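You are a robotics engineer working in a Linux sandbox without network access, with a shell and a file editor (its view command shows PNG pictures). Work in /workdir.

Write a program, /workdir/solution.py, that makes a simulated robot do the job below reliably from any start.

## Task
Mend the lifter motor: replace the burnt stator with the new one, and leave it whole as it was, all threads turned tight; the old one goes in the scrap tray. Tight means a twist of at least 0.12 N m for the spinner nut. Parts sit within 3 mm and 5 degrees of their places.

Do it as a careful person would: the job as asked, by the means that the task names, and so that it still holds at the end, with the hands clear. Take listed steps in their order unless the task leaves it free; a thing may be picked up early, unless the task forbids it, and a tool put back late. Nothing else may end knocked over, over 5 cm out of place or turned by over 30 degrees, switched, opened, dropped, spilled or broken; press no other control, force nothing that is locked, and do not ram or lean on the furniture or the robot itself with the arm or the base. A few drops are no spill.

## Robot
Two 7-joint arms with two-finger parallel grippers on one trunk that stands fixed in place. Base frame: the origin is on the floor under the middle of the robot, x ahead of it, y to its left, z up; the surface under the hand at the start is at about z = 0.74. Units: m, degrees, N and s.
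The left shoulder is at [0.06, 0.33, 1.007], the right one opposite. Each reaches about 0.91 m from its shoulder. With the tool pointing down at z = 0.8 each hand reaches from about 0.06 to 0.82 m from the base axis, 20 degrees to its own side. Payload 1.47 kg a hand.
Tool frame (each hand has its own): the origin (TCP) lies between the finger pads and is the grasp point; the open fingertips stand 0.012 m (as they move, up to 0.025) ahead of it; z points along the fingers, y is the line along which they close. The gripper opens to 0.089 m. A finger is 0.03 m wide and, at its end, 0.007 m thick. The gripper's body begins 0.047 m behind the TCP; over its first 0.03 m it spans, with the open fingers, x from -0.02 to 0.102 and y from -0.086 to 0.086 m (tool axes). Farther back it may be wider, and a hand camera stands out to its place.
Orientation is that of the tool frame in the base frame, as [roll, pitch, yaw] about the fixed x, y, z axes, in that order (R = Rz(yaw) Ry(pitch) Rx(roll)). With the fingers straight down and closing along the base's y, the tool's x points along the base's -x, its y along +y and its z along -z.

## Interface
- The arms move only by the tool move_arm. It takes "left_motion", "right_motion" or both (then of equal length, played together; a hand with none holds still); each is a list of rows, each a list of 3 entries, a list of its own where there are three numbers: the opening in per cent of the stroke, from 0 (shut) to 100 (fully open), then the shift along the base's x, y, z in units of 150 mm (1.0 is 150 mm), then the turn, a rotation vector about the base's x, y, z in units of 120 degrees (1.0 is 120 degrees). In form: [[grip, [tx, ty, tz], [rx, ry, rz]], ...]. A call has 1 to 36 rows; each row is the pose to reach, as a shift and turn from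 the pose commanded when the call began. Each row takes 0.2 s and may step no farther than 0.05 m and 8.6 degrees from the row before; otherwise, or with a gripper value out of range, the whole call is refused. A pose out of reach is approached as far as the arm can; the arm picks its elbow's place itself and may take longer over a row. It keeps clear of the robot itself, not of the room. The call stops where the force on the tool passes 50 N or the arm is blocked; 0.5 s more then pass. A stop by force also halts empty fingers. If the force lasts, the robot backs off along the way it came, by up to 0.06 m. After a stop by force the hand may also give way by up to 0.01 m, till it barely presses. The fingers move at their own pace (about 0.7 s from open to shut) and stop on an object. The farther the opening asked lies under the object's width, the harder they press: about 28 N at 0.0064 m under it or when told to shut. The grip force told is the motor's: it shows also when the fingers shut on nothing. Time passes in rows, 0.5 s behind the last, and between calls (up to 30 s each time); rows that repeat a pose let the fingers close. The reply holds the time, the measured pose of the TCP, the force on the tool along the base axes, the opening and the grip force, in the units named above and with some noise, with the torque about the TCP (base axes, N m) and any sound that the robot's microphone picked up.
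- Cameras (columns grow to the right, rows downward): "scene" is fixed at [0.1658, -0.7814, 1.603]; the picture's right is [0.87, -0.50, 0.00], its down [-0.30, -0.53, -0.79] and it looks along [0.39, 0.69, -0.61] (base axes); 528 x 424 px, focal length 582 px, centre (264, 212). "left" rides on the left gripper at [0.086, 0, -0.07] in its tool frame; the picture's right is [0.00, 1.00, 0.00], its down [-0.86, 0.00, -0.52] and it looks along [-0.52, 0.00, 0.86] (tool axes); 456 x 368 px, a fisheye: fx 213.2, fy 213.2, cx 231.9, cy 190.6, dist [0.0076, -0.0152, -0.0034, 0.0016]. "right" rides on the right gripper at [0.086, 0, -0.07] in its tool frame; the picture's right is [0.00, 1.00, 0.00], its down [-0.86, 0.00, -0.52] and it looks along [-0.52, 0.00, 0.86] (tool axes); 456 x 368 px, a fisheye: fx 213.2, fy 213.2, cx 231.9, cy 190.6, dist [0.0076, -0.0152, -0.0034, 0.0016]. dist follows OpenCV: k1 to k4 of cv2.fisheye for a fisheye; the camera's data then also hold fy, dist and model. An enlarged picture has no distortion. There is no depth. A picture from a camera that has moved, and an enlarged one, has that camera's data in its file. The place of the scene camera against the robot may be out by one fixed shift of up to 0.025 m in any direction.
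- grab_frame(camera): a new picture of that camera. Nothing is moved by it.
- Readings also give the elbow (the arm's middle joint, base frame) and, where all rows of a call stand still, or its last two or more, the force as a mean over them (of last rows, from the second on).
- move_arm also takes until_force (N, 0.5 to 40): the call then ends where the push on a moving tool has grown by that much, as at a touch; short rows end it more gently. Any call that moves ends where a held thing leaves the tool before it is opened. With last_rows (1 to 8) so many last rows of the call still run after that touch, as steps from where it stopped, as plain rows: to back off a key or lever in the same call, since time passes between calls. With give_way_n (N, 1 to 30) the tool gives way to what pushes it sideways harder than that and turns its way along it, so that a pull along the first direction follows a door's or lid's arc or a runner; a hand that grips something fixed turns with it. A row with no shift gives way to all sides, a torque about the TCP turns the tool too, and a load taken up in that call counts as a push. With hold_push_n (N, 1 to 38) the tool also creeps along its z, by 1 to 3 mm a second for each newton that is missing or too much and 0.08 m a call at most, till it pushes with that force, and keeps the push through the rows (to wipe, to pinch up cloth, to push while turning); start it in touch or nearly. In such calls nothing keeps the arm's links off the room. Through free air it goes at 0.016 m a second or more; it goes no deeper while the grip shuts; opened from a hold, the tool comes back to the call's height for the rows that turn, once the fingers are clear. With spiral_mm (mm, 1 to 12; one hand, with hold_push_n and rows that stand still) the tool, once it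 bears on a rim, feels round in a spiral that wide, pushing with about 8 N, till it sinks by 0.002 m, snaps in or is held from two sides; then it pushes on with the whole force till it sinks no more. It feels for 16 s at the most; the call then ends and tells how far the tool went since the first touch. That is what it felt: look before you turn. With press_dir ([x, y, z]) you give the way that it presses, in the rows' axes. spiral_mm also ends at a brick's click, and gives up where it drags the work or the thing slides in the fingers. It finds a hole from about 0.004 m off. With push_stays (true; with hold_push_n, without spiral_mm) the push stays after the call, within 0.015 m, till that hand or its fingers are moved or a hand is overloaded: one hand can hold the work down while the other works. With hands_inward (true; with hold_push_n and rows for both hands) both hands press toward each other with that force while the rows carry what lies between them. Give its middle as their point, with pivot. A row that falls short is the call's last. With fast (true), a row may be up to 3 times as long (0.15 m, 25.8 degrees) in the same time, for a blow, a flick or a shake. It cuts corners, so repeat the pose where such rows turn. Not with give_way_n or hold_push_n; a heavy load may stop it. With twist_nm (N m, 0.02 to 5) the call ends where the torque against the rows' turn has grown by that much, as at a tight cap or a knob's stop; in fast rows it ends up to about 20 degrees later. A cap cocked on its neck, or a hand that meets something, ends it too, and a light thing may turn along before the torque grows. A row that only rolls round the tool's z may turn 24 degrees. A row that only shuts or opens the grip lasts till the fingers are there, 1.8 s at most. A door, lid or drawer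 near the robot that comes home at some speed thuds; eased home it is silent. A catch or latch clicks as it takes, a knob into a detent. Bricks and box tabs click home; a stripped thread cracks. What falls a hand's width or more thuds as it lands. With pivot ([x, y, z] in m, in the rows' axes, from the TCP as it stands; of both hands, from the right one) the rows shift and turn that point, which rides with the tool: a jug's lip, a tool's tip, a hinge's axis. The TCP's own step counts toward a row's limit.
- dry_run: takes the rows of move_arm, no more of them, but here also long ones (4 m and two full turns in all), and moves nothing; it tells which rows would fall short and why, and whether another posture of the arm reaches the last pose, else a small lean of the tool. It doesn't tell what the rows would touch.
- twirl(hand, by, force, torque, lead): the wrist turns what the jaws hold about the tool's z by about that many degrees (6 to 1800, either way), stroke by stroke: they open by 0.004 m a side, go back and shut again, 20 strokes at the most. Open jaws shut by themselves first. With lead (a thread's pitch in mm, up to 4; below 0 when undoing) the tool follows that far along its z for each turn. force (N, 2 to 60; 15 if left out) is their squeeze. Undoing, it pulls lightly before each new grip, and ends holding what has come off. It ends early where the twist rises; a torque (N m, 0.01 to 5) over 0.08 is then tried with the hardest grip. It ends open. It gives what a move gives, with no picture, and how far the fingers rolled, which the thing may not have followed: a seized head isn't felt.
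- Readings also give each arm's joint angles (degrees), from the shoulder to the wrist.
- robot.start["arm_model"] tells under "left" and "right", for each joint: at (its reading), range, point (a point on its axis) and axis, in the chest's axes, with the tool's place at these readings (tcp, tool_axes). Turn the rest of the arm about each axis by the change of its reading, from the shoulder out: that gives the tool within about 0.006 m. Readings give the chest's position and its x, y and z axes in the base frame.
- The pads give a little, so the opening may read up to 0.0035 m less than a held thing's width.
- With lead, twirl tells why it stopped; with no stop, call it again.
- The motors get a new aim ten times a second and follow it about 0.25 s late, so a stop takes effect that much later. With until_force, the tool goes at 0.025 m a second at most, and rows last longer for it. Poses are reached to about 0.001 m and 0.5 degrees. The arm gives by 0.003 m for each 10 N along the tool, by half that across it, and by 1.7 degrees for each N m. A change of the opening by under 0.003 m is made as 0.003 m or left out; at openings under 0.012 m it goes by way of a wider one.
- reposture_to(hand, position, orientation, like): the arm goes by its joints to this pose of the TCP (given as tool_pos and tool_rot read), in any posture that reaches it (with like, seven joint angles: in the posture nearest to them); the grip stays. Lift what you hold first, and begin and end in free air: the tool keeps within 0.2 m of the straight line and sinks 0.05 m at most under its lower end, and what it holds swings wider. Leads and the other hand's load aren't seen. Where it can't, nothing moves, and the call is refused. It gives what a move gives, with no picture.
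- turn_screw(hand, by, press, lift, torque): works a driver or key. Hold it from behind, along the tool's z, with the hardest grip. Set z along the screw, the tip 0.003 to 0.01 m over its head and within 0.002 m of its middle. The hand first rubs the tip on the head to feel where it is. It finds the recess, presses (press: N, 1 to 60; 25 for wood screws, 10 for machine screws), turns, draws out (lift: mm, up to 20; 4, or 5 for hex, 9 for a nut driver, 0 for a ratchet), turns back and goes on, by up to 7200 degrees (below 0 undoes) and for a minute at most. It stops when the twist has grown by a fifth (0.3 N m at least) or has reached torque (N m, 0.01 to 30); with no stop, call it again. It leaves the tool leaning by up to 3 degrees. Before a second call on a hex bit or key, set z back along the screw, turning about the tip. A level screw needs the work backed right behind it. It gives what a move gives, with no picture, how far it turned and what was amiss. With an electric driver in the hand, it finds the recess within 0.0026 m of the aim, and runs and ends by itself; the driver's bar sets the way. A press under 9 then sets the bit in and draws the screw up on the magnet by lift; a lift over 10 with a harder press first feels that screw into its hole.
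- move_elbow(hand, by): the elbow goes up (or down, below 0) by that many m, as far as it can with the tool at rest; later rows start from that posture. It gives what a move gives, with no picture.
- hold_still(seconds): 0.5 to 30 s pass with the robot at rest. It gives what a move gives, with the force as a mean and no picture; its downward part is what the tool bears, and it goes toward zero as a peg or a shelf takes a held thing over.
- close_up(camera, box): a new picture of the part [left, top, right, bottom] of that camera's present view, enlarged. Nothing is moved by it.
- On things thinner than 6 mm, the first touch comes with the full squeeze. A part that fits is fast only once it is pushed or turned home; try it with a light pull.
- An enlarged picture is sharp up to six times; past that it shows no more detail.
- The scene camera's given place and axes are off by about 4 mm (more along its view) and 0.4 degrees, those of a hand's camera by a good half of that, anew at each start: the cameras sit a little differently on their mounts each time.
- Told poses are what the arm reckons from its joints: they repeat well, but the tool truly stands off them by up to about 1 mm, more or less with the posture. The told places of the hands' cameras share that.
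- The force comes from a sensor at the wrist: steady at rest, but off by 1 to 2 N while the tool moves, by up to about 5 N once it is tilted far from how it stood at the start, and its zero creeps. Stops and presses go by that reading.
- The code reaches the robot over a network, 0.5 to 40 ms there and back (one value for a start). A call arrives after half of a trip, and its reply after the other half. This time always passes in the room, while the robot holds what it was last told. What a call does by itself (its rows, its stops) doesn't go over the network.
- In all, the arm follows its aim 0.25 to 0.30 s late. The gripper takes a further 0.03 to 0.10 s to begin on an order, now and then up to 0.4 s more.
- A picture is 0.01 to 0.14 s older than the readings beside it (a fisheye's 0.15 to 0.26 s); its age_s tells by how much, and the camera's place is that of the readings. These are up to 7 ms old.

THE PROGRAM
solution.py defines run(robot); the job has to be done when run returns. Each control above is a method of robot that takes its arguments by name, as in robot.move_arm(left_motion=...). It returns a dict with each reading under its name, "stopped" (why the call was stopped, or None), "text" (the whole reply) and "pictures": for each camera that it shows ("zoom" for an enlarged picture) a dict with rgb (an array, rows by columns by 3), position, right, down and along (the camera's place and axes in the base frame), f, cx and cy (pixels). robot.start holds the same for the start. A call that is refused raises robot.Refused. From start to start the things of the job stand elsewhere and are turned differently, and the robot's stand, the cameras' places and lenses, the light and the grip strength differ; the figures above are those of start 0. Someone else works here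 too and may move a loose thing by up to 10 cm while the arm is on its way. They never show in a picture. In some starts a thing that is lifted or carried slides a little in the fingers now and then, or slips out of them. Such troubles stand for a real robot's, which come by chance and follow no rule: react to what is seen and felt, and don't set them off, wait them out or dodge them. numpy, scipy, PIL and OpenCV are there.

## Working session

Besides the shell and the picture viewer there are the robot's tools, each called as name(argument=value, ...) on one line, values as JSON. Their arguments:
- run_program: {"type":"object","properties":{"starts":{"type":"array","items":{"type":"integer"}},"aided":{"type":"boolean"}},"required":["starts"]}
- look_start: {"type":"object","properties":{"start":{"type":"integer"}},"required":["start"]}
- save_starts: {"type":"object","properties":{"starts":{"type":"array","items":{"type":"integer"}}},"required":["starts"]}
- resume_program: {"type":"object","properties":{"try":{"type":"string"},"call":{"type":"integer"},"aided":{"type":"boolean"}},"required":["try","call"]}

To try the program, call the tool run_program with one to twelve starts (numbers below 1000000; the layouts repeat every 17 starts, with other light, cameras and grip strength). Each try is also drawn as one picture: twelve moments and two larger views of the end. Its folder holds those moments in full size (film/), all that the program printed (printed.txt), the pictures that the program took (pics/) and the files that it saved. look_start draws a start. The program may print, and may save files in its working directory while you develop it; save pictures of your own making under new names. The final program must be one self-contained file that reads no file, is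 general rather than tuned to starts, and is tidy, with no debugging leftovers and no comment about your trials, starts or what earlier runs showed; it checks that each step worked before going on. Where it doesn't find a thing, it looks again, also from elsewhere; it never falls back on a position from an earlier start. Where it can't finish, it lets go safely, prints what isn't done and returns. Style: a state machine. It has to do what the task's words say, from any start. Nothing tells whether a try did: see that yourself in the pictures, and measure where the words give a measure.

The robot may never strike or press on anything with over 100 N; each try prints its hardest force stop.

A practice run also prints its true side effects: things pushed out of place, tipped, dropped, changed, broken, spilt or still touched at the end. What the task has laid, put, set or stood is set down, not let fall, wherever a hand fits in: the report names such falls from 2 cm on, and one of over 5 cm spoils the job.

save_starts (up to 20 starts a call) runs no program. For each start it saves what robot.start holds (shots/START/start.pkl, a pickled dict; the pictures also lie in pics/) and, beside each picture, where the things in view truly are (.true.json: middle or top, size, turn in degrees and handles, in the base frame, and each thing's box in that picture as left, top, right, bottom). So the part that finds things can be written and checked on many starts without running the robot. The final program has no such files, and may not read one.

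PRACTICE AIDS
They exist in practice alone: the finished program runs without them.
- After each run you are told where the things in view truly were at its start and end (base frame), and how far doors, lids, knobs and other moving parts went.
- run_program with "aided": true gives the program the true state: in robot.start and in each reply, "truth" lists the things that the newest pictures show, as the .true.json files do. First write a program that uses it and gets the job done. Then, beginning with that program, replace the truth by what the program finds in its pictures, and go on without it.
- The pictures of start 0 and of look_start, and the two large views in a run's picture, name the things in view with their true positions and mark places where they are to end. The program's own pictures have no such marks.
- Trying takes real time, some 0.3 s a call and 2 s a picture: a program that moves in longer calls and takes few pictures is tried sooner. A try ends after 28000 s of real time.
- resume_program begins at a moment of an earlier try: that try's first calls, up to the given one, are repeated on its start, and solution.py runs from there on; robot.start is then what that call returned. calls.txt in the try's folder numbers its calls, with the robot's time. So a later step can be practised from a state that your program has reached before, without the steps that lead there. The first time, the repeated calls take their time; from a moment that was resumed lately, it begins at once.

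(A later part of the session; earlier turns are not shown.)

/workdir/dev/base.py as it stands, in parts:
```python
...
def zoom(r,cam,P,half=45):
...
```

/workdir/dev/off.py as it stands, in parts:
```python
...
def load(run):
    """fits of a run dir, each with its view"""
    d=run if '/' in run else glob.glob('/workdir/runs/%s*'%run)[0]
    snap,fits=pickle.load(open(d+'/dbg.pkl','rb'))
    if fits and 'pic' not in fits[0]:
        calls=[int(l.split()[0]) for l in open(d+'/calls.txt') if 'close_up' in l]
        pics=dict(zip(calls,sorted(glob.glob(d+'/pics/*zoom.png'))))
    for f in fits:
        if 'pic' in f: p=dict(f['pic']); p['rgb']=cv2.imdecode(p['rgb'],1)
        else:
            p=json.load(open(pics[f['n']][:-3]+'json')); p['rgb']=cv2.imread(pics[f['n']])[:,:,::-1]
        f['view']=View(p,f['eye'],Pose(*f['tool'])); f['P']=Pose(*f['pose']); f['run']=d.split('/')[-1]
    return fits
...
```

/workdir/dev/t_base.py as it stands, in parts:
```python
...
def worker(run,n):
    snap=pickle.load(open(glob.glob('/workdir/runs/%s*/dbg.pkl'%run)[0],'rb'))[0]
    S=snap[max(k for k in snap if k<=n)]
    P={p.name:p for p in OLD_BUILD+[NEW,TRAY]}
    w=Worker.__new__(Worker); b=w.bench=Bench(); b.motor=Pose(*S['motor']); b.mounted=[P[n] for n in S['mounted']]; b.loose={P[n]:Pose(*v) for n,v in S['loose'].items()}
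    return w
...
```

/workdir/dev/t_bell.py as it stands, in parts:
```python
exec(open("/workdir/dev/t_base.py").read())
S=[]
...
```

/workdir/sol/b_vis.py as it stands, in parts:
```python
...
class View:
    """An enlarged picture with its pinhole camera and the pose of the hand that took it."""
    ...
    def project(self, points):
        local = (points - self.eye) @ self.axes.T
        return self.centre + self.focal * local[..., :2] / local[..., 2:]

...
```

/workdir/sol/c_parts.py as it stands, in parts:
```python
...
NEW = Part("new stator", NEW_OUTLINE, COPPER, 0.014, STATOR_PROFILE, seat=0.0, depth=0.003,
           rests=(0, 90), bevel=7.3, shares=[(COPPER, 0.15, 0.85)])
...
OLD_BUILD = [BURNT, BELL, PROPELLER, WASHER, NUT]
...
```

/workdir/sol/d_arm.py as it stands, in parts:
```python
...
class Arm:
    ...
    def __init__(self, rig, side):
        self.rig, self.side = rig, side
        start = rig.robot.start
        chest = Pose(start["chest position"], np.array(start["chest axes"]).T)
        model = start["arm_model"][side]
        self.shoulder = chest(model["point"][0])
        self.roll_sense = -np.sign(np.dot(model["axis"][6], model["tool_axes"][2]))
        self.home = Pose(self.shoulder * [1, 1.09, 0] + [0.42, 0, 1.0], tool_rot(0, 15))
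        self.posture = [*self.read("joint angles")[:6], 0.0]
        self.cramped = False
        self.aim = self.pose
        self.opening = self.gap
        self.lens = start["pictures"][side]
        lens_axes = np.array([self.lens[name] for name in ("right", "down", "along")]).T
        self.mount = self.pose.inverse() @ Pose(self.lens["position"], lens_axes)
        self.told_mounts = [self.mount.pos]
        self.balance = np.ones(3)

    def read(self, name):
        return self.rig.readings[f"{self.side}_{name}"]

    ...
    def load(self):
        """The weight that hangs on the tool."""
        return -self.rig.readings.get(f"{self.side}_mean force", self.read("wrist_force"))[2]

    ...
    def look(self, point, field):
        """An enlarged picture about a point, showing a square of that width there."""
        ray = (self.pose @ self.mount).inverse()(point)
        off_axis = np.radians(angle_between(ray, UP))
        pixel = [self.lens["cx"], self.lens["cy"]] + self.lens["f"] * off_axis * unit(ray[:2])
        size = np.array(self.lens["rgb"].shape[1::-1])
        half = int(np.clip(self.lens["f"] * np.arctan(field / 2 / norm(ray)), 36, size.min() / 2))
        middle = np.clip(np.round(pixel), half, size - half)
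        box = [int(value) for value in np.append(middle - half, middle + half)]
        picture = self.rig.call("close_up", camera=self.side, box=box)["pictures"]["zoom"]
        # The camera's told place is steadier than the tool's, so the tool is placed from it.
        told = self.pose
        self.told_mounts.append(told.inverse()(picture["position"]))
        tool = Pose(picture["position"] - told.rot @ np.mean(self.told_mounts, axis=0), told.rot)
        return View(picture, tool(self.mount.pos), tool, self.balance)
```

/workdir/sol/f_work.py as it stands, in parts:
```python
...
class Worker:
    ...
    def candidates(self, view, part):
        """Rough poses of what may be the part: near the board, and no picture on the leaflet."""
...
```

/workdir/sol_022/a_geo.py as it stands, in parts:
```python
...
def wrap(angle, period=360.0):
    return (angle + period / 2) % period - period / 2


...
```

View /workdir/m.png

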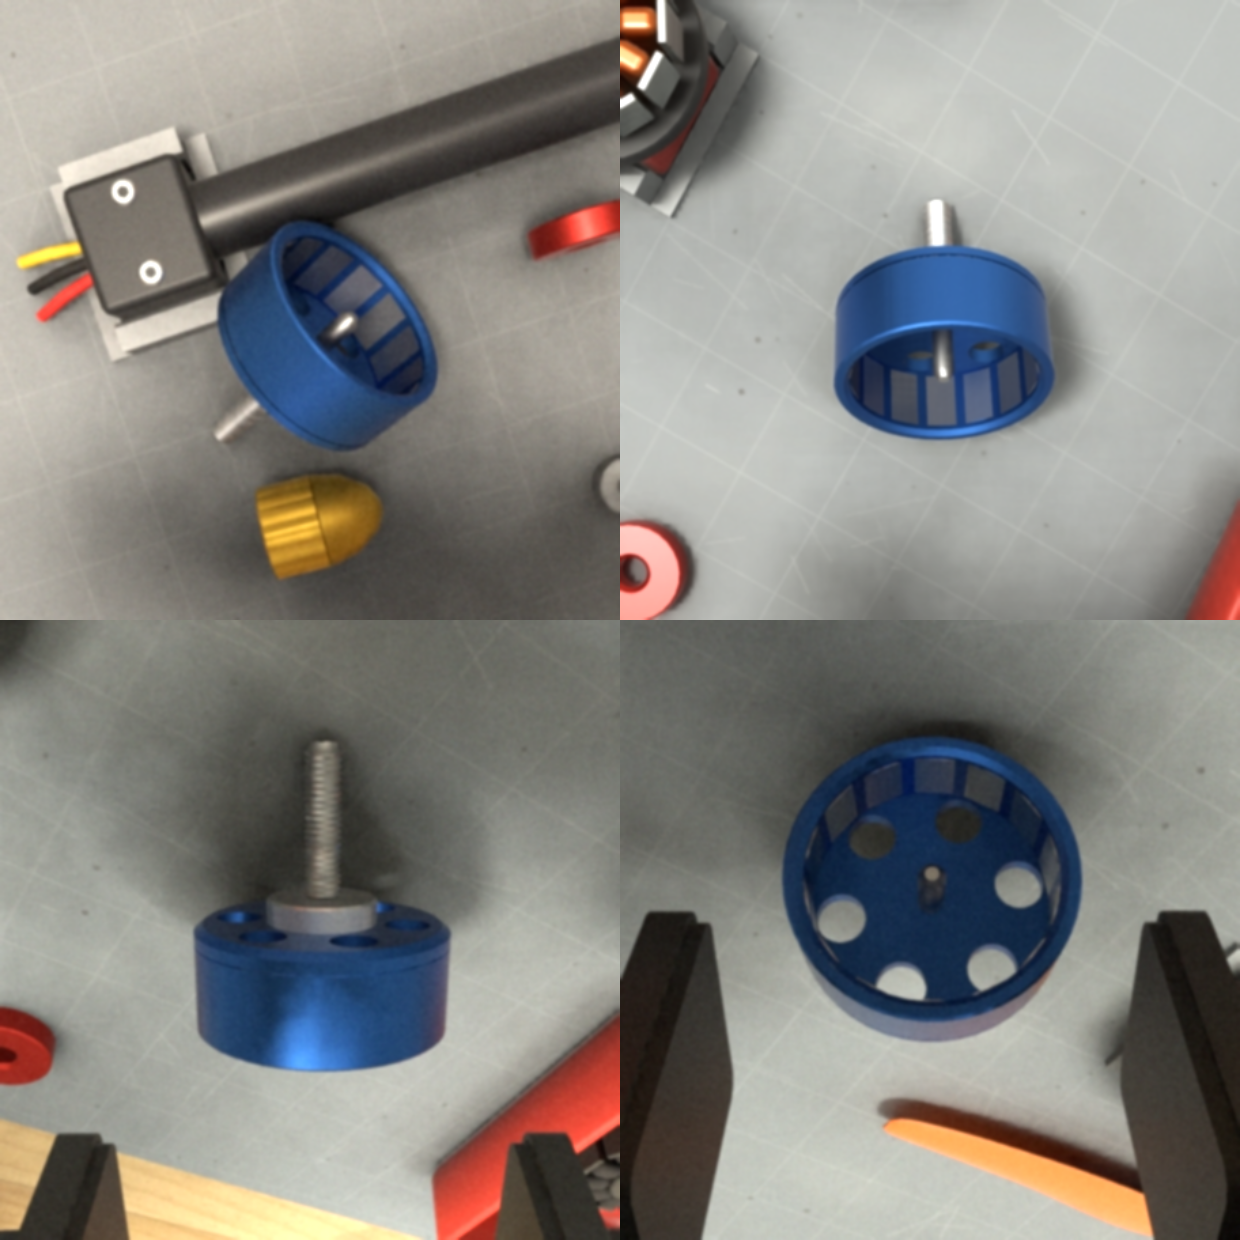

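```bash
cd /workdir && grep -n "height / 2" sol/*.py | cut -c1-170; cat > dev/t_patch.py <<'EOF'
exec(open("/workdir/dev/t_base.py").read())
run,part=sys.argv[1],{p.name.split()[0]:p for p in OLD_BUILD+[NEW]}[sys.argv[2]]; lo,hi=map(int,sys.argv[3:5])
d='runs/'+run; calls=[int(l.split()[0]) for l in open(d+'/calls.txt') if 'close_up' in l]
snap=pickle.load(open(d+'/dbg.pkl','rb'))[0]; S=snap[max(k for k in snap if k<=hi)]
w=worker(run,hi); ims=[]
for n in [c for c in calls if lo<=c<=hi]:
    f=dict(zip(calls,sorted(glob.glob(d+'/pics/*zoom.png'))))[n]; p=json.load(open(f[:-3]+'json')); p['rgb']=cv2.imread(f)[:,:,::-1]
    if p['position'][2]<1.0: continue
    v=View(p,np.array(p['position']),None,S['arms'][int(p['position'][1]<0)]['balance'])
    im=np.clip(v.rgb[:,:,::-1],0,255).astype(np.uint8).copy()
    g=np.dstack(np.meshgrid(np.arange(v.size[0]),np.arange(v.size[1])))
    hs=cv2.cvtColor(v.rgb,cv2.COLOR_RGB2HSV); c=part.colour
    im[(np.abs(wrap(hs[...,0]-c.hue))<=c.spread)&(hs[...,1]>=c.saturation)&(hs[...,2]<=c.brightness)]=(255,0,255)
    for k,r in enumerate(w.candidates(v,part)): cv2.putText(im,str(k),tuple(int(x) for x in v.project(r.pos)),0,.7,(0,255,0),2)
    ims.append(cv2.resize(im,(500,500)))
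ims=(ims+[np.zeros((500,500,3),np.uint8)]*6)[:6]; cv2.imwrite('m.png',np.vstack([np.hstack(ims[:3]),np.hstack(ims[3:])]))
EOF
grep -n "STATE\|DROP" runs/044_start106/log.txt | tail -10; python dev/t_patch.py 044_start106 new 880 950
```

```text
sol/c_parts.py:96:        middle = pose.raised(self.height / 2).pos
sol/c_parts.py:107:        pose = Pose((0, 0, 0), rot).raised(-self.height / 2)
sol/c_parts.py:112:        return Pose(pose.raised(self.height / 2).pos, rot @ pose.rot).raised(-self.height / 2)
sol/e_bench.py:117:        middle = self.loose[TRAY].inverse()(self.loose[part].raised(part.height / 2).pos)
sol/f_work.py:97:        view = arm.look(guesses[0].raised(part.height / 2).pos, size + 2 * radius + 0.01)
sol/f_work.py:104:        middle, stance = level.raised(part.height / 2).pos, part.stance(level.rot)
sol/f_work.py:105:        height = self.bench.floor(middle) + stance.raised(part.height / 2).pos[2]
sol/f_work.py:132:        middle = hub.raised(PROPELLER.height / 2).pos
sol/f_work.py:138:        board, rise = self.bench.board(), min(part.height / 2, 0.012)
sol/f_work.py:177:        middles = {part: pose.raised(part.height / 2).pos for part, pose in self.bench.loose.items()}
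sol/f_work.py:223:        view = arm.look(seat.raised(part.height / 2 + 0.003).pos, np.hypot(part.width, part.height) + 0.03)
sol/f_work.py:265:        view = arm.look((arm.pose @ pose).raised(part.height / 2).pos + -0.004 * UP,
254:STATE 192 FIT new stator t 473.5
267:  DROP 203 new stator at [0.6505 0.0239 0.8433]
337:STATE 255 SEARCH new stator t 581.4
442:STATE 335 SEARCH new stator t 700.1
567:STATE 426 SEARCH new stator t 841.4
697:STATE 519 SEARCH new stator t 984.0
815:STATE 606 SEARCH new stator t 1113.0
935:STATE 695 SEARCH new stator t 1249.3
1048:STATE 780 SEARCH new stator t 1378.2
1156:STATE 863 SEARCH new stator t 1504.5
```

View /workdir/m.png

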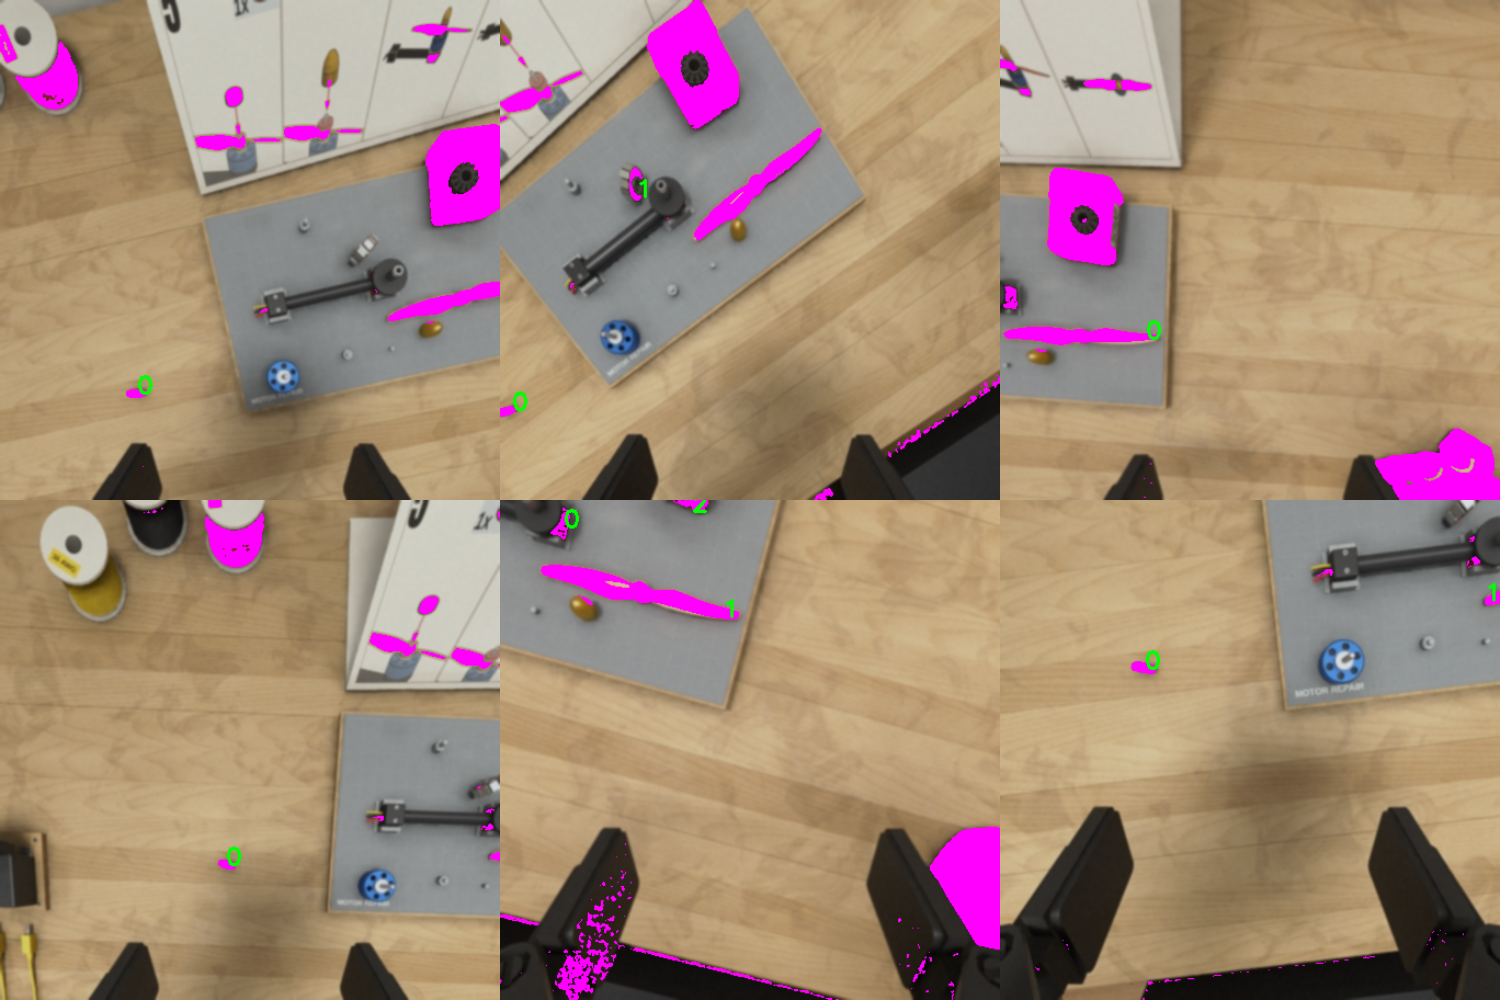

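```bash
cd /workdir && wc -l sol/*.py && ls && ls dev
```

```text
  103 sol/a_geo.py
  247 sol/b_vis.py
  138 sol/c_parts.py
  221 sol/d_arm.py
  309 sol/e_bench.py
  409 sol/f_work.py
  330 sol/g_job.py
 1757 total
dev
m.png
m0.png
m1.png
m_nut.png
m_washer.png
pics
runs
shots
sol
sol_022
solution.py
start0
base.py
bell.pkl
build.py
calib.py
collect.py
cover.pkl
dbg.py
drops.py
drops2.py
e1.py
e2.py
e3.py
e4.py
e5.py
e6.py
e7.py
e8.py
ed.py
ev.py
ev2.py
ev2s.py
ev3.py
ev4.py
exp_nut.py
fing.py
handov.py
last.py
lay.py
lg.sh
meas.py
mont.py
off.py
prof.py
scan.py
t2.py
t3.py
t4.py
t5.py
t_base.py
t_bell.py
t_patch.py
t_right.py
t_right2.py
t_sight.py
util.py
vw.py
x1.py
x2.py
x_drag.py
x_look.py
x_tip.py
```

```bash
cd /workdir && cat sol/c_parts.py
```

```text
# ----------------------------------------------------------------------------- the things

def rings(*profile):
    return [ring(radius, height) for radius, height in profile]


def rounded_box(length, width, corner, height):
    """Points round a rectangle with rounded corners."""
    outward = ring(1.0, 0.0, 72)
    return corner * outward + np.sign(outward) * [length - corner, width - corner, 0] + height * UP


def box_rim(length, width, height, tint):
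    """The straight stretches of a level rectangle's edge, given its half sizes."""
    edges = []
    for out, along, reach, span in ((X, Y, length, width - 7), (Y, X, width, length - 7)):
        for sign in (-1, 1):
            middle = sign * reach * out + height * UP
            edges.append(line(middle - span * along, middle + span * along, sign * out, tint, 24))
    return edges


def finger_outline(gap):
    """The edges of both fingers that a hand's camera sees, in the tool's frame."""
    edges = []
    for sign in (-1, 1):
        corner, mirror = np.array([0, sign * gap / 2, fingertip(gap)]) / MM, np.array([1, sign, 1])
        for start, end, outward in (((16, 7.2, -5), (16, 7.2, -17), Y),
                                    ((15.4, 3, -1.35), (15.4, 6, -1.35), X),
                                    ((9, 0, -1.4), (-9, 0, -1.4), -Y),
                                    ((-14.2, 0, -6), (-14.2, 0, -14), -Y)):
            edges.append(line(corner + mirror * start, corner + mirror * end, mirror * outward, -LIGHT))
    return Outline(edges)


NUT_OUTLINE = Outline([rim(10.05, 11.65, ANY, NEAR, count=60)],
                      rings((9.95, 0.3), (9.95, 11.85), (9.4, 14), (8.67, 17), (6.96, 20),
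                            (4.6, 22.5), (1.5, 24.5)))
WASHER_OUTLINE = Outline([rim(4.4, 6, ANY, count=30), rim(10.6, 6, LIGHT, NEAR)],
                         rings((10.9, 0.1), (10.9, 5.6)), RED)
HUB_OUTLINE = Outline([rim(3.3, 10, -LIGHT, count=30), rim(8.92, 9.6, ANY, count=60),
                       rim(8.9, 0, -BLUE, NEAR)])
BELL_OUTLINE = Outline(
    [rim(3.71, 17.8, -BLUE, count=16, centre=14.05 * toward(60.0 * k + 30)) for k in range(6)]
    + [rim(9.04, 21.3, -BLUE, FAR), rim(2, 46, ANY, count=16), rim(3, 44.7, ANY, FAR, count=24)],
    rings((21.06, 0), (21.06, 16.1), (19.5, 17.8)), BLUE)
POST_OUTLINE = Outline([rim(6.06, 14.5, LIGHT, NEAR), rim(4.83, 17, LIGHT, FAR),
                        rim(3.55, 17, ANY, NEAR), rim(21.07, -0.6, ANY, FAR, count=80)])
STATOR_HULL = rings((17.5, 1.8), (17.45, 12.2))
NEW_OUTLINE = Outline([rim(6.3, 14, ANY), rim(9, 13.4, STEEL, count=60),
                       rim(16, 12.3, -STEEL, count=80), rim(17.35, 12.2, ANY, NEAR, count=60)],
                      STATOR_HULL, ANY)
BURNT_OUTLINE = Outline([rim(6.3, 14, ANY), rim(9, 13.4, LIGHT), rim(16, 12.3, DARK)], STATOR_HULL, DARK)
TRAY_OUTLINE = Outline(box_rim(42, 32, 23.5, -LIGHT) + box_rim(44.9, 34.9, 23.5, RED),
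                       [rounded_box(44.9, 34.9, 7, 23.5), rounded_box(43, 33, 7, 1)], RED)
BOARD_OUTLINE = Outline(box_rim(128, 208, -24, BLUE))

NUT_PROFILE = MM * np.array([(9.9, 0), (9.9, 12), (7, 20), (2, 25)])
WASHER_PROFILE = MM * np.array([(11, 0), (11, 6)])
HUB_PROFILE = MM * np.array([(9, 0), (9, 10)])
BELL_PROFILE = MM * np.array([(21, 0), (21, 16), (19.5, 18), (9, 21.5), (3, 46)])
STATOR_PROFILE = MM * np.array([(9, 0), (17.3, 1.8), (17.3, 12.2), (9, 14)])
TRAY_PROFILE = MM * np.array([(35, 0), (35, 24)])


SOOT, COPPER = Colour(0, 180, 0.0, 88), Colour(16, 13, 0.38, 999)


class Part:
    """A loose thing.

    patch: no patch of its colour is so wide.
    shares: colours, with the least and the most that it shows of each; most have their own all over.
    clarity: the support that a fit of its outline is sure to have in a clear view.
    profile: radii and heights of the circles round it.
    seat: its underside over the stator's. depth: the fingertips over its underside in a grip.
    rests: the tilts at which it is found lying; at the last it lies on its side with no prop.
    sway: from a tilt under this it falls upright.
    spins: the turns about its axis from which a fit has to start.
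    bevel: the radius of the bevel in its bore, which alone marks its underside.
    """

    def __init__(self, name, outline, colour, patch, profile, length=0.0, seat=None, depth=None,
                 rests=(0,), sway=45, spins=(0,), bevel=None, shares=None, clarity=0.76):
        self.name, self.outline, self.colour, self.patch = name, outline, colour, patch
        self.profile, self.seat, self.depth, self.clarity = profile, seat, depth, clarity
        self.rests, self.sway, self.spins, self.bevel = rests, sway, spins, bevel
        self.shares = [(colour, 0.4, 1.0)] if shares is None else shares
        self.width, self.height = profile.max(axis=0) * [2, 1]
        self.length = max(length, self.width)
        self.wall = profile[profile[:, 0] == self.width / 2, 1]

    def has_colour(self, view, pose):
        """Whether the picture has the part's colours where that pose would put it."""
        middle = pose.raised(self.height / 2).pos
        border = silhouette(view, pose(np.concatenate(rings(*self.profile))))[0]
        inside = np.linspace(middle + 0 * border, border, 11)[5:10]
        return all(least <= view.shows(colour, inside).mean() <= most for colour, least, most in self.shares)

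    def lowest(self, tilt):
        """The height of its lowest point over its origin."""
        return np.min(self.profile @ [-np.sin(np.radians(tilt)), np.cos(np.radians(tilt))])

    def stance(self, rot):
        """Its pose when it touches the plane z = 0, with its middle over the origin."""
        pose = Pose((0, 0, 0), rot).raised(-self.height / 2)
        return pose + (-pose.pos[2] - self.lowest(pose.tilt)) * UP

    def turned(self, pose, rot):
        """A pose, turned about the part's middle."""
        return Pose(pose.raised(self.height / 2).pos, rot @ pose.rot).raised(-self.height / 2)

    def at_rest(self, pose):
        """A pose, tilted to the nearest one in which the part can lie."""
        rest = min(self.rests, key=lambda tilt: abs(tilt - pose.tilt))
        return self.turned(pose, turn((rest - pose.tilt) * unit(np.cross(UP, pose.axis))))

    def flipped(self, pose):
        return self.turned(pose, turn(180 * pose.rot[:, 0]))


NUT = Part("spinner nut", NUT_OUTLINE, Colour(41, 9, 0.54, 999), 0.04, NUT_PROFILE,
           seat=0.0415, depth=0.003, rests=(0, 90), sway=26)
WASHER = Part("washer", WASHER_OUTLINE, Colour(3, 10, 0.22, 999), 0.035, WASHER_PROFILE,
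              seat=0.035, depth=0.001, rests=(0, 90))
PROPELLER = Part("propeller", HUB_OUTLINE, Colour(21, 7, 0.33, 999), 0.035, HUB_PROFILE, length=0.2,
                 seat=0.025, depth=0.002, shares=[])  # glare bleaches its hub
BELL = Part("bell", BELL_OUTLINE, Colour(212, 18, 0.25, 999), 0.06, BELL_PROFILE,
            seat=0.003, depth=0.005, rests=(0, 95, 122), sway=44, spins=(0, -20, 20))
BURNT = Part("burnt stator", BURNT_OUTLINE, SOOT, 0.05, STATOR_PROFILE, seat=0.0, depth=0.003,
             rests=(0, 90), shares=[(SOOT, 0.3, 1.0), (COPPER, 0.0, 0.33)], clarity=0.7)
NEW = Part("new stator", NEW_OUTLINE, COPPER, 0.014, STATOR_PROFILE, seat=0.0, depth=0.003,
           rests=(0, 90), bevel=7.3, shares=[(COPPER, 0.15, 0.85)])
TRAY = Part("scrap tray", TRAY_OUTLINE, Colour(3, 10, 0.35, 999), 0.11, TRAY_PROFILE, length=0.09,
            spins=range(0, 180, 15), clarity=0.5)
OLD_BUILD = [BURNT, BELL, PROPELLER, WASHER, NUT]
NEW_BUILD = [NEW, BELL, PROPELLER, WASHER, NUT]
```

```bash
cd /workdir && cat sol/e_bench.py
```

```text
# ----------------------------------------------------------------------------- planning

# An obstacle: all that lies under a rectangle, widened by radius. top is the rectangle's frame.
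Block = namedtuple("Block", "top half_x half_y radius")
# grip: the tool in the part's frame. turn: what is added to the target's yaw.
# stance: how the part is to touch the board when it is laid down.
Plan = namedtuple("Plan", "cost arm grip turn stance", defaults=[0.0, Pose((0, 0, 0))])

BOARD_TOP, POST_TOP = -0.024, 0.017  # over the stator's seat
BOARD_HALF, BOARD_THICKNESS = np.array([0.13, 0.21]), 0.014
STUDS = ((-0.085, 0.0), (-0.082, 0.062), (0.088, 0.087))  # they stand on the board, about the seat
TRAY_FLOOR = 0.004
FALLEN, INVERTED = 45, 150  # tilts
FINGER_PLAY = 0.010
HEADINGS = np.arange(0.0, 360.0, 15.0)
# Styles of grip: the fingers' lean, and how far the part sits off their middle.
CENTRED = [(0, 0.0)]
ANY_STYLE = CENTRED + [(15, 0.0), (30, 0.0), (45, 0.0), (0, -0.009), (0, 0.009), (0, -0.012), (0, 0.012)]
LEANS, OFFSETS = np.arange(-30.0, 61.0, 10.0), MM * np.arange(-15, 16, 3)


def block(frame, middle, half_x=0.0, half_y=0.0, radius=0.0):
    return Block(frame @ Pose(middle), half_x, half_y, radius)


def shape(part, pose):
    """The blocks that a part fills."""
    if part is TRAY:
        return ([block(pose, (x, 0, part.height), 0, 0.033, 0.002) for x in (-0.0435, 0.0435)]
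                + [block(pose, (0, y, part.height), 0.043, 0, 0.002) for y in (-0.0335, 0.0335)])
    if part is PROPELLER:
        return [block(pose, (0, 0, part.height), 0.09, 0, 0.011)]
    rise = np.sin(np.radians(pose.tilt)) * UP
    return [Block(Pose(pose.raised(height).pos + radius * rise), 0, 0, radius)
            for radius, height in part.profile]


def gaps(points, obstacle):
    """How far points are beside a block, and how far above it."""
    local = obstacle.top.inverse()(points)
    beside = np.maximum(np.abs(local[..., :2]) - [obstacle.half_x, obstacle.half_y], 0.0)
    return norm(beside) - obstacle.radius, local[..., 2]


def clearance(points, blocks):
    """The least distance from the blocks; heights are known well, so they count tenfold."""
    return min(np.maximum(beside, 10 * above).min()
               for beside, above in (gaps(points, obstacle) for obstacle in blocks))


def grip_on(part, heading, lean, offset=0.0):
    """The tool in the frame of a part that it holds by the sides, as low down as it may."""
    anchor = np.array([offset - 0.012 * lean / 45, 0.0, fingertip(part.width)])
    height = part.depth + (FINGER_HALF_WIDTH + anchor[0]) * np.sin(np.radians(lean))
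    rot = tool_rot(heading, lean)
    return Pose(height * UP - rot @ anchor, rot)


def clasp(part, rot, leans, offset):
    """A grip on a fallen part that leaves the fingers off the floor at each of these leans.

    rot: the part's axes in the tool's frame. Tells the tool in the part's frame, and the share
    of the part's wall that lies between the pads.
    """
    tip = fingertip(part.width)
    middles = offset * X + (tip + MM * np.arange(-12, 2))[:, None] * UP
    origins = middles - part.wall.mean() * rot[:, 2]
    wall = origins[:, None] + np.linspace(*part.wall, 12)[:, None] * rot[:, 2]
    cover = np.mean((np.abs(wall[..., 0]) < FINGER_HALF_WIDTH - MM) & (wall[..., 2] < tip - 2 * MM), axis=1)
    for lean in leans:
        up = tool_rot(0, lean)[2]
        floor = origins @ up + part.lowest(angle_between(rot[:, 2], up))
        cover *= tip * up[2] - FINGER_HALF_WIDTH * abs(up[0]) > floor + MM
    best = np.argmax(cover - 10 * norm(middles - (tip - 0.008) * UP))
    return Pose(origins[best], rot).inverse(), cover[best]


class Bench:
    """What is known of the things on the table, and where a hand has room among them."""

    def __init__(self):
        self.motor = None  # the stator's seat; its y runs along the boom
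        self.mounted = list(OLD_BUILD)
        self.loose = {}
        self.slackness = 0.0  # of the nut: how far it stands over its seat
        self.yaws = dict.fromkeys(OLD_BUILD + [NEW], 0.0)
        self.missed = {part: [] for part in self.yaws}  # headings from which a grip has failed

    def board(self):
        """The middle of the board's top; its x points away from the robot."""
        return Pose(self.motor.pos + BOARD_TOP * UP, turn(wrap(self.motor.yaw, 180) * UP))

    def floor(self, point, margin=0.0):
        """The height of the board at a point that is on it by that margin, else of the table."""
        board = self.board()
        beyond = np.any(np.abs(board.inverse()(point)[:2]) > BOARD_HALF - margin)
        return board.pos[2] - BOARD_THICKNESS * beyond

    def sunk(self, part, pose):
        """Whether a pose would have a part reach into what it lies on."""
        return pose.pos[2] + part.lowest(pose.tilt) < self.floor(pose.pos, part.width / 2) - 0.002

    def seat(self, part):
        height = part.seat + (self.slackness if part is NUT else 0.0)
        return self.motor @ Pose(height * UP, turn(self.yaws[part] * UP))

    def pose(self, part):
        return self.seat(part) if part in self.mounted else self.loose[part]

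    def knows(self, part):
        return part in self.mounted or part in self.loose

    def in_tray(self, part):
        if part not in self.loose or TRAY not in self.loose:
            return False
        middle = self.loose[TRAY].inverse()(self.loose[part].raised(part.height / 2).pos)
        return np.all(np.abs(middle) < [TRAY.length / 2, TRAY.width / 2, TRAY.height])

    def forget(self, part):
        self.loose.pop(part, None)
        self.mounted = [other for other in self.mounted if other is not part]

    def boom(self):
        """Blocks for the boom, with the motor's foot at one end and its clamp at the other."""
        motor = self.motor
        return [block(motor, (0, 0, 0), radius=0.022), block(motor, (0, 0, POST_TOP), radius=0.006),
                block(motor, (0, 0, -0.008), 0.021, 0.021), block(motor, (0, 0.06, -0.006), 0, 0.06, 0.009),
                block(motor, (0, 0.13, 0.002), 0.022, 0.022)]

    def on_boom(self, points):
        return np.any([gaps(points, obstacle)[0] < 0.004 for obstacle in self.boom()], axis=0)

    def things(self, but=None):
        """Blocks for all that stands on the board or beside it."""
        blocks = self.boom() + [block(self.motor, (x, y, -0.008), radius=0.007) for x, y in STUDS]
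        for part in self.mounted + list(self.loose):
            if part is not but:
                blocks += shape(part, self.pose(part))
        return blocks

    def in_view(self, part, eye):
        """Whether nothing stands between an eye and a loose part."""
        ray = np.linspace(self.loose[part].raised(part.height).pos, eye, 30)
        return clearance(ray, self.things(but=part)) > part.width / 2

    def surroundings(self):
        """Blocks for the table, the board and the leaflet that leans behind it."""
        board, give = self.board(), 0.003
        leaflet = board @ Pose((BOARD_HALF[0], 0, -BOARD_THICKNESS), turn(-63.4 * Y))
        return [block(board, (0, 0, -BOARD_THICKNESS - give), 2.0, 2.0),
                block(board, (0, 0, -give), *BOARD_HALF), Block(leaflet, 1.0, 0.3, 0.0)]

    def top(self):
        """The height of the motor as it is now built."""
        return max([self.motor.pos[2] + POST_TOP]
                   + [self.seat(part).pos[2] + part.height for part in self.mounted])

    def above(self, pose):
        """A tool pose, raised to where the fingers and their load pass over everything."""
        level = max(obstacle.top.pos[2] for obstacle in self.things()) + 0.043
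        return pose + max(level - pose.pos[2], 0.0) * UP

    def cost(self, arm, tool, skin, blocks):
        """How awkward a tool pose is; infinite if it is out of reach or without room."""
        slack = min(arm.slack(tool), arm.slack(self.above(tool)))
        roll, lean = abs(arm.roll(tool)), angle_between(tool.axis, -UP)
        if slack < 0.008 or roll > 125 or lean > 66:
            return np.inf
        room = clearance(tool(skin), blocks)
        if room < 0.003:
            return np.inf
        return (0.05 * roll + 0.3 * lean + 100 * abs(tool.rot[2, 1])
                + 300 * max(0.035 - slack, 0.0) + 3000 * max(0.015 - room, 0.0))

    def room(self, part, tool):
        """The clearance of a hand that is open for a part."""
        blocks = self.things(but=part) + self.surroundings()
        return clearance(tool(hand_skin(part.width + FINGER_PLAY)), blocks)

    def aversion(self, part, headings):
        """The cost of coming at a part from a side where that has failed."""
        return 40 * np.sum(np.abs(wrap(np.subtract.outer(headings, self.missed[part]))) < 50, axis=-1)

    def plan(self, part, arms, styles, target=None, period=15):
        """The best way to grip a part, and to bring it to target but for turns by period."""
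        skin = hand_skin(part.width + FINGER_PLAY)
        blocks = self.things(but=part) + self.surroundings()
        headings = HEADINGS[::12] if part is PROPELLER else HEADINGS
        turns = wrap(headings - headings[:, None])
        plans = []
        for arm, (lean, offset) in itertools.product(arms, styles):
            grips = [grip_on(part, heading, lean, offset) for heading in headings]
            first, last = (np.array([self.cost(arm, pose @ grip, skin, blocks) for grip in grips])
                           for pose in (self.pose(part), target or self.pose(part)))
            first += self.aversion(part, self.pose(part).yaw + headings)
            costs = np.add.outer(first, last) + 0.02 * np.abs(turns) + np.where(turns % period, np.inf, 0)
            best = np.unravel_index(np.argmin(costs), costs.shape)
            plans.append(Plan(costs[best] + 2000 * abs(offset), arm, grips[best[0]], turns[best]))
        best = min(plans, key=lambda plan: plan.cost)
        return best if np.isfinite(best.cost) else None

    def righting(self, part, arms):
        """The best way to grip a fallen part: to stand it up, else on its side, else elsewhere."""
        pose, skin = self.loose[part], hand_skin(part.width + FINGER_PLAY)
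        blocks = self.things(but=part) + self.surroundings()
        headings = HEADINGS if pose.tilt > INVERTED else azimuth(pose.axis) + np.array([0, 180])
        turns = []
        for heading, first, last in itertools.product(headings, LEANS, LEANS):
            held = tool_rot(heading, first).T @ pose.rot
            stance = part.stance(tool_rot(heading, last) @ held)
            ranks = (stance.tilt < part.sway, abs(stance.tilt - part.rests[-1]) < 11, first == last)
            if any(ranks):
                unrest = 1000 * ranks.index(True) or 2 * stance.tilt
                turns.append((unrest + self.aversion(part, heading), held, (first, last), stance))
        best = Plan(np.inf, None, None)
        for unrest, held, leans, stance in sorted(turns, key=lambda option: option[0]):
            for offset in OFFSETS if unrest < best.cost else []:
                grip, cover = clasp(part, held, leans, offset)
                for arm in arms if cover > 0.5 else []:
                    cost = unrest + 50 * (1 - cover) + 500 * abs(offset) + self.cost(arm, pose @ grip, skin, blocks)
                    best = min(best, Plan(cost, arm, grip, 0.0, stance), key=lambda plan: plan.cost)
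        return best if best.arm else None

    def way_out(self, part, arms):
        """The stroke of the shut fingers that best brings a part into the open: arm, start, shift."""
        skin, blocks = hand_skin(0.0), self.things(but=part) + self.surroundings()
        strokes = (self.blade_strokes if part is PROPELLER else self.round_strokes)(part, blocks)
        best, least = None, np.inf
        for merit, tips, heading, shift in sorted(strokes, key=lambda stroke: -stroke[0]):
            for arm, lean in itertools.product(arms, (0, 25)) if -merit < least else []:
                lowest = tips + FINGER_HALF_WIDTH * np.sin(np.radians(lean)) * UP
                start = Pose(lowest, tool_rot(heading, lean)).raised(-fingertip(0.0))
                costs = (self.cost(arm, start + share * shift, skin, blocks) - merit for share in (0, 1, 0.3, 0.7))
                costs = list(itertools.takewhile(least.__gt__, costs))
                if len(costs) == 4:
                    best, least = (arm, start, shift), float(max(costs))
        return best

    def skimming(self, point, shift):
        """A point, put at the height where the fingertips pass just over the floor."""
        return np.append(point[:2], max(self.floor(point, -0.02), self.floor(point + shift, -0.02)) + 0.0045)

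    def blade_strokes(self, propeller, blocks):
        """Pushes on a blade that swing the hub round: merit, fingertips, heading and shift of each."""
        body = np.array(list(itertools.product(np.linspace(-0.06, 0.1, 17), (-0.01, 0.01), [0.005])))
        for end, side, stroke in itertools.product((0, 180), (-1, 1), (0.035, 0.05, 0.07)):
            blade = self.loose[propeller].upright() @ Pose((0, 0, 0), turn(end * UP))
            swung = blade @ Pose(-0.09 * X, turn(side * np.degrees(stroke / 0.18) * UP)) @ Pose(0.09 * X)
            room = max(self.room(propeller, swung @ grip_on(propeller, way, 0)) for way in (0, 180))
            merit = 6000 * min(room, 0.015) + 3000 * min(clearance(swung(body), blocks), 0.0) - 200 * stroke
            shift = side * stroke * blade.rot[:, 1]
            for station, way in itertools.product((0.06, 0.075, 0.09), (0, 180)):
                yield merit, self.skimming(blade((station, -side * 0.022, 0)), shift), blade.yaw + way, shift

    def round_strokes(self, part, blocks):
        """Pushes on a round part, and strokes over its top that roll it if it has fallen."""
        pose = self.loose[part]
        body = pose(np.concatenate(rings(*part.profile))[::10])
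        middle, top = body.mean(axis=0), body[body[:, 2] > body[:, 2].max() - MM].mean(axis=0)
        for way in azimuth(pose.axis) + HEADINGS:
            ahead = toward(way)
            rooms = [clearance(body + length * ahead, blocks) for length in (0.008, 0.016, 0.025)]
            if min(rooms) < -MM or self.floor(middle + 0.035 * ahead) != self.floor(middle):
                continue
            merit, back = 6000 * min(rooms[-1], 0.025), np.min((body - middle) @ ahead)
            for swing, aside in itertools.product((0, 90, 180, 270), (0, -1, 1)):
                lead, flank = (0.012, 0.015) if swing % 180 else (0.019, 0.0075)
                off_centre = aside * flank * toward(way + 90)
                tips = self.skimming(middle + (back - lead) * ahead + off_centre, 0.03 * ahead)
                for rise in np.arange(0.0, top[2] - tips[2] - 0.005, 0.009):
                    yield merit - 1000 * rise - 20 * abs(aside), tips + rise * UP, way + swing, 0.03 * ahead
                if FALLEN < pose.tilt < INVERTED and abs(ahead @ pose.axis) < 0.01:
                    tips = top + (0.008 - lead) * ahead + 0.6 * off_centre
                    yield merit - 20 - 20 * abs(aside), tips, way + swing, 2.4 * lead * ahead

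    def spots(self, part, fitter):
        """Free places for a part on the board, the best first; fitter is to reach them easily."""
        blocks = self.things(but=part)
        grid = np.array(list(itertools.product(np.arange(-0.12, 0.121, 0.01),
                                               np.arange(-0.2, 0.201, 0.01), [BOARD_TOP])))
        strain = np.maximum(norm((self.motor(grid) - fitter.shoulder)[:, :2]) - 0.68, 0.0)
        reach = np.linspace(-0.5, 0.5, 13) * (part.length - part.width)
        ranked = []
        for yaw in (0.0, 90.0) if part is PROPELLER else (0.0,):
            points = grid[:, None] + reach[:, None] * toward(yaw)
            room = np.min([gaps(self.motor(points), obstacle)[0] for obstacle in blocks]
                          + [np.min(BOARD_HALF - np.abs(points[..., :2]), axis=-1) + 0.01], axis=0)
            room -= part.width / 2
            ease = np.minimum(np.minimum(room[:, 6], 0.032), room.min(axis=1) + 0.017)
            merit = ease - 0.04 * norm(grid[:, :2]) - strain
            ranked += [(merit[k], self.motor @ Pose(grid[k], turn(yaw * UP)))
                       for k in np.flatnonzero(room.min(axis=1) > 0.006)]
        return [spot for _, spot in sorted(ranked, key=lambda pair: -pair[0])]

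    def best_turn(self, hold, spot):
        """The cost and pose of the easiest way to lay a held part on a spot."""
        arm, part, in_hand, stance = hold
        skin = hand_skin(part.width + FINGER_PLAY)
        blocks = self.things(but=part) + self.surroundings()
        options = []
        for heading in HEADINGS[::12] if part is PROPELLER else HEADINGS:
            pose = spot @ Pose((0, 0, 0), turn(heading * UP)) @ stance
            tool = pose @ in_hand.inverse()
            swing = abs(arm.roll(tool) - arm.roll(arm.aim))
            if FALLEN < stance.tilt < INVERTED:  # it is best taken again with its top away from the arm
                swing = 5 * abs(wrap(azimuth(pose.axis) - arm.outward(pose.pos)))
            options.append((self.cost(arm, tool, skin, blocks) + 0.06 * swing, pose))
        return min(options, key=lambda option: option[0])
```

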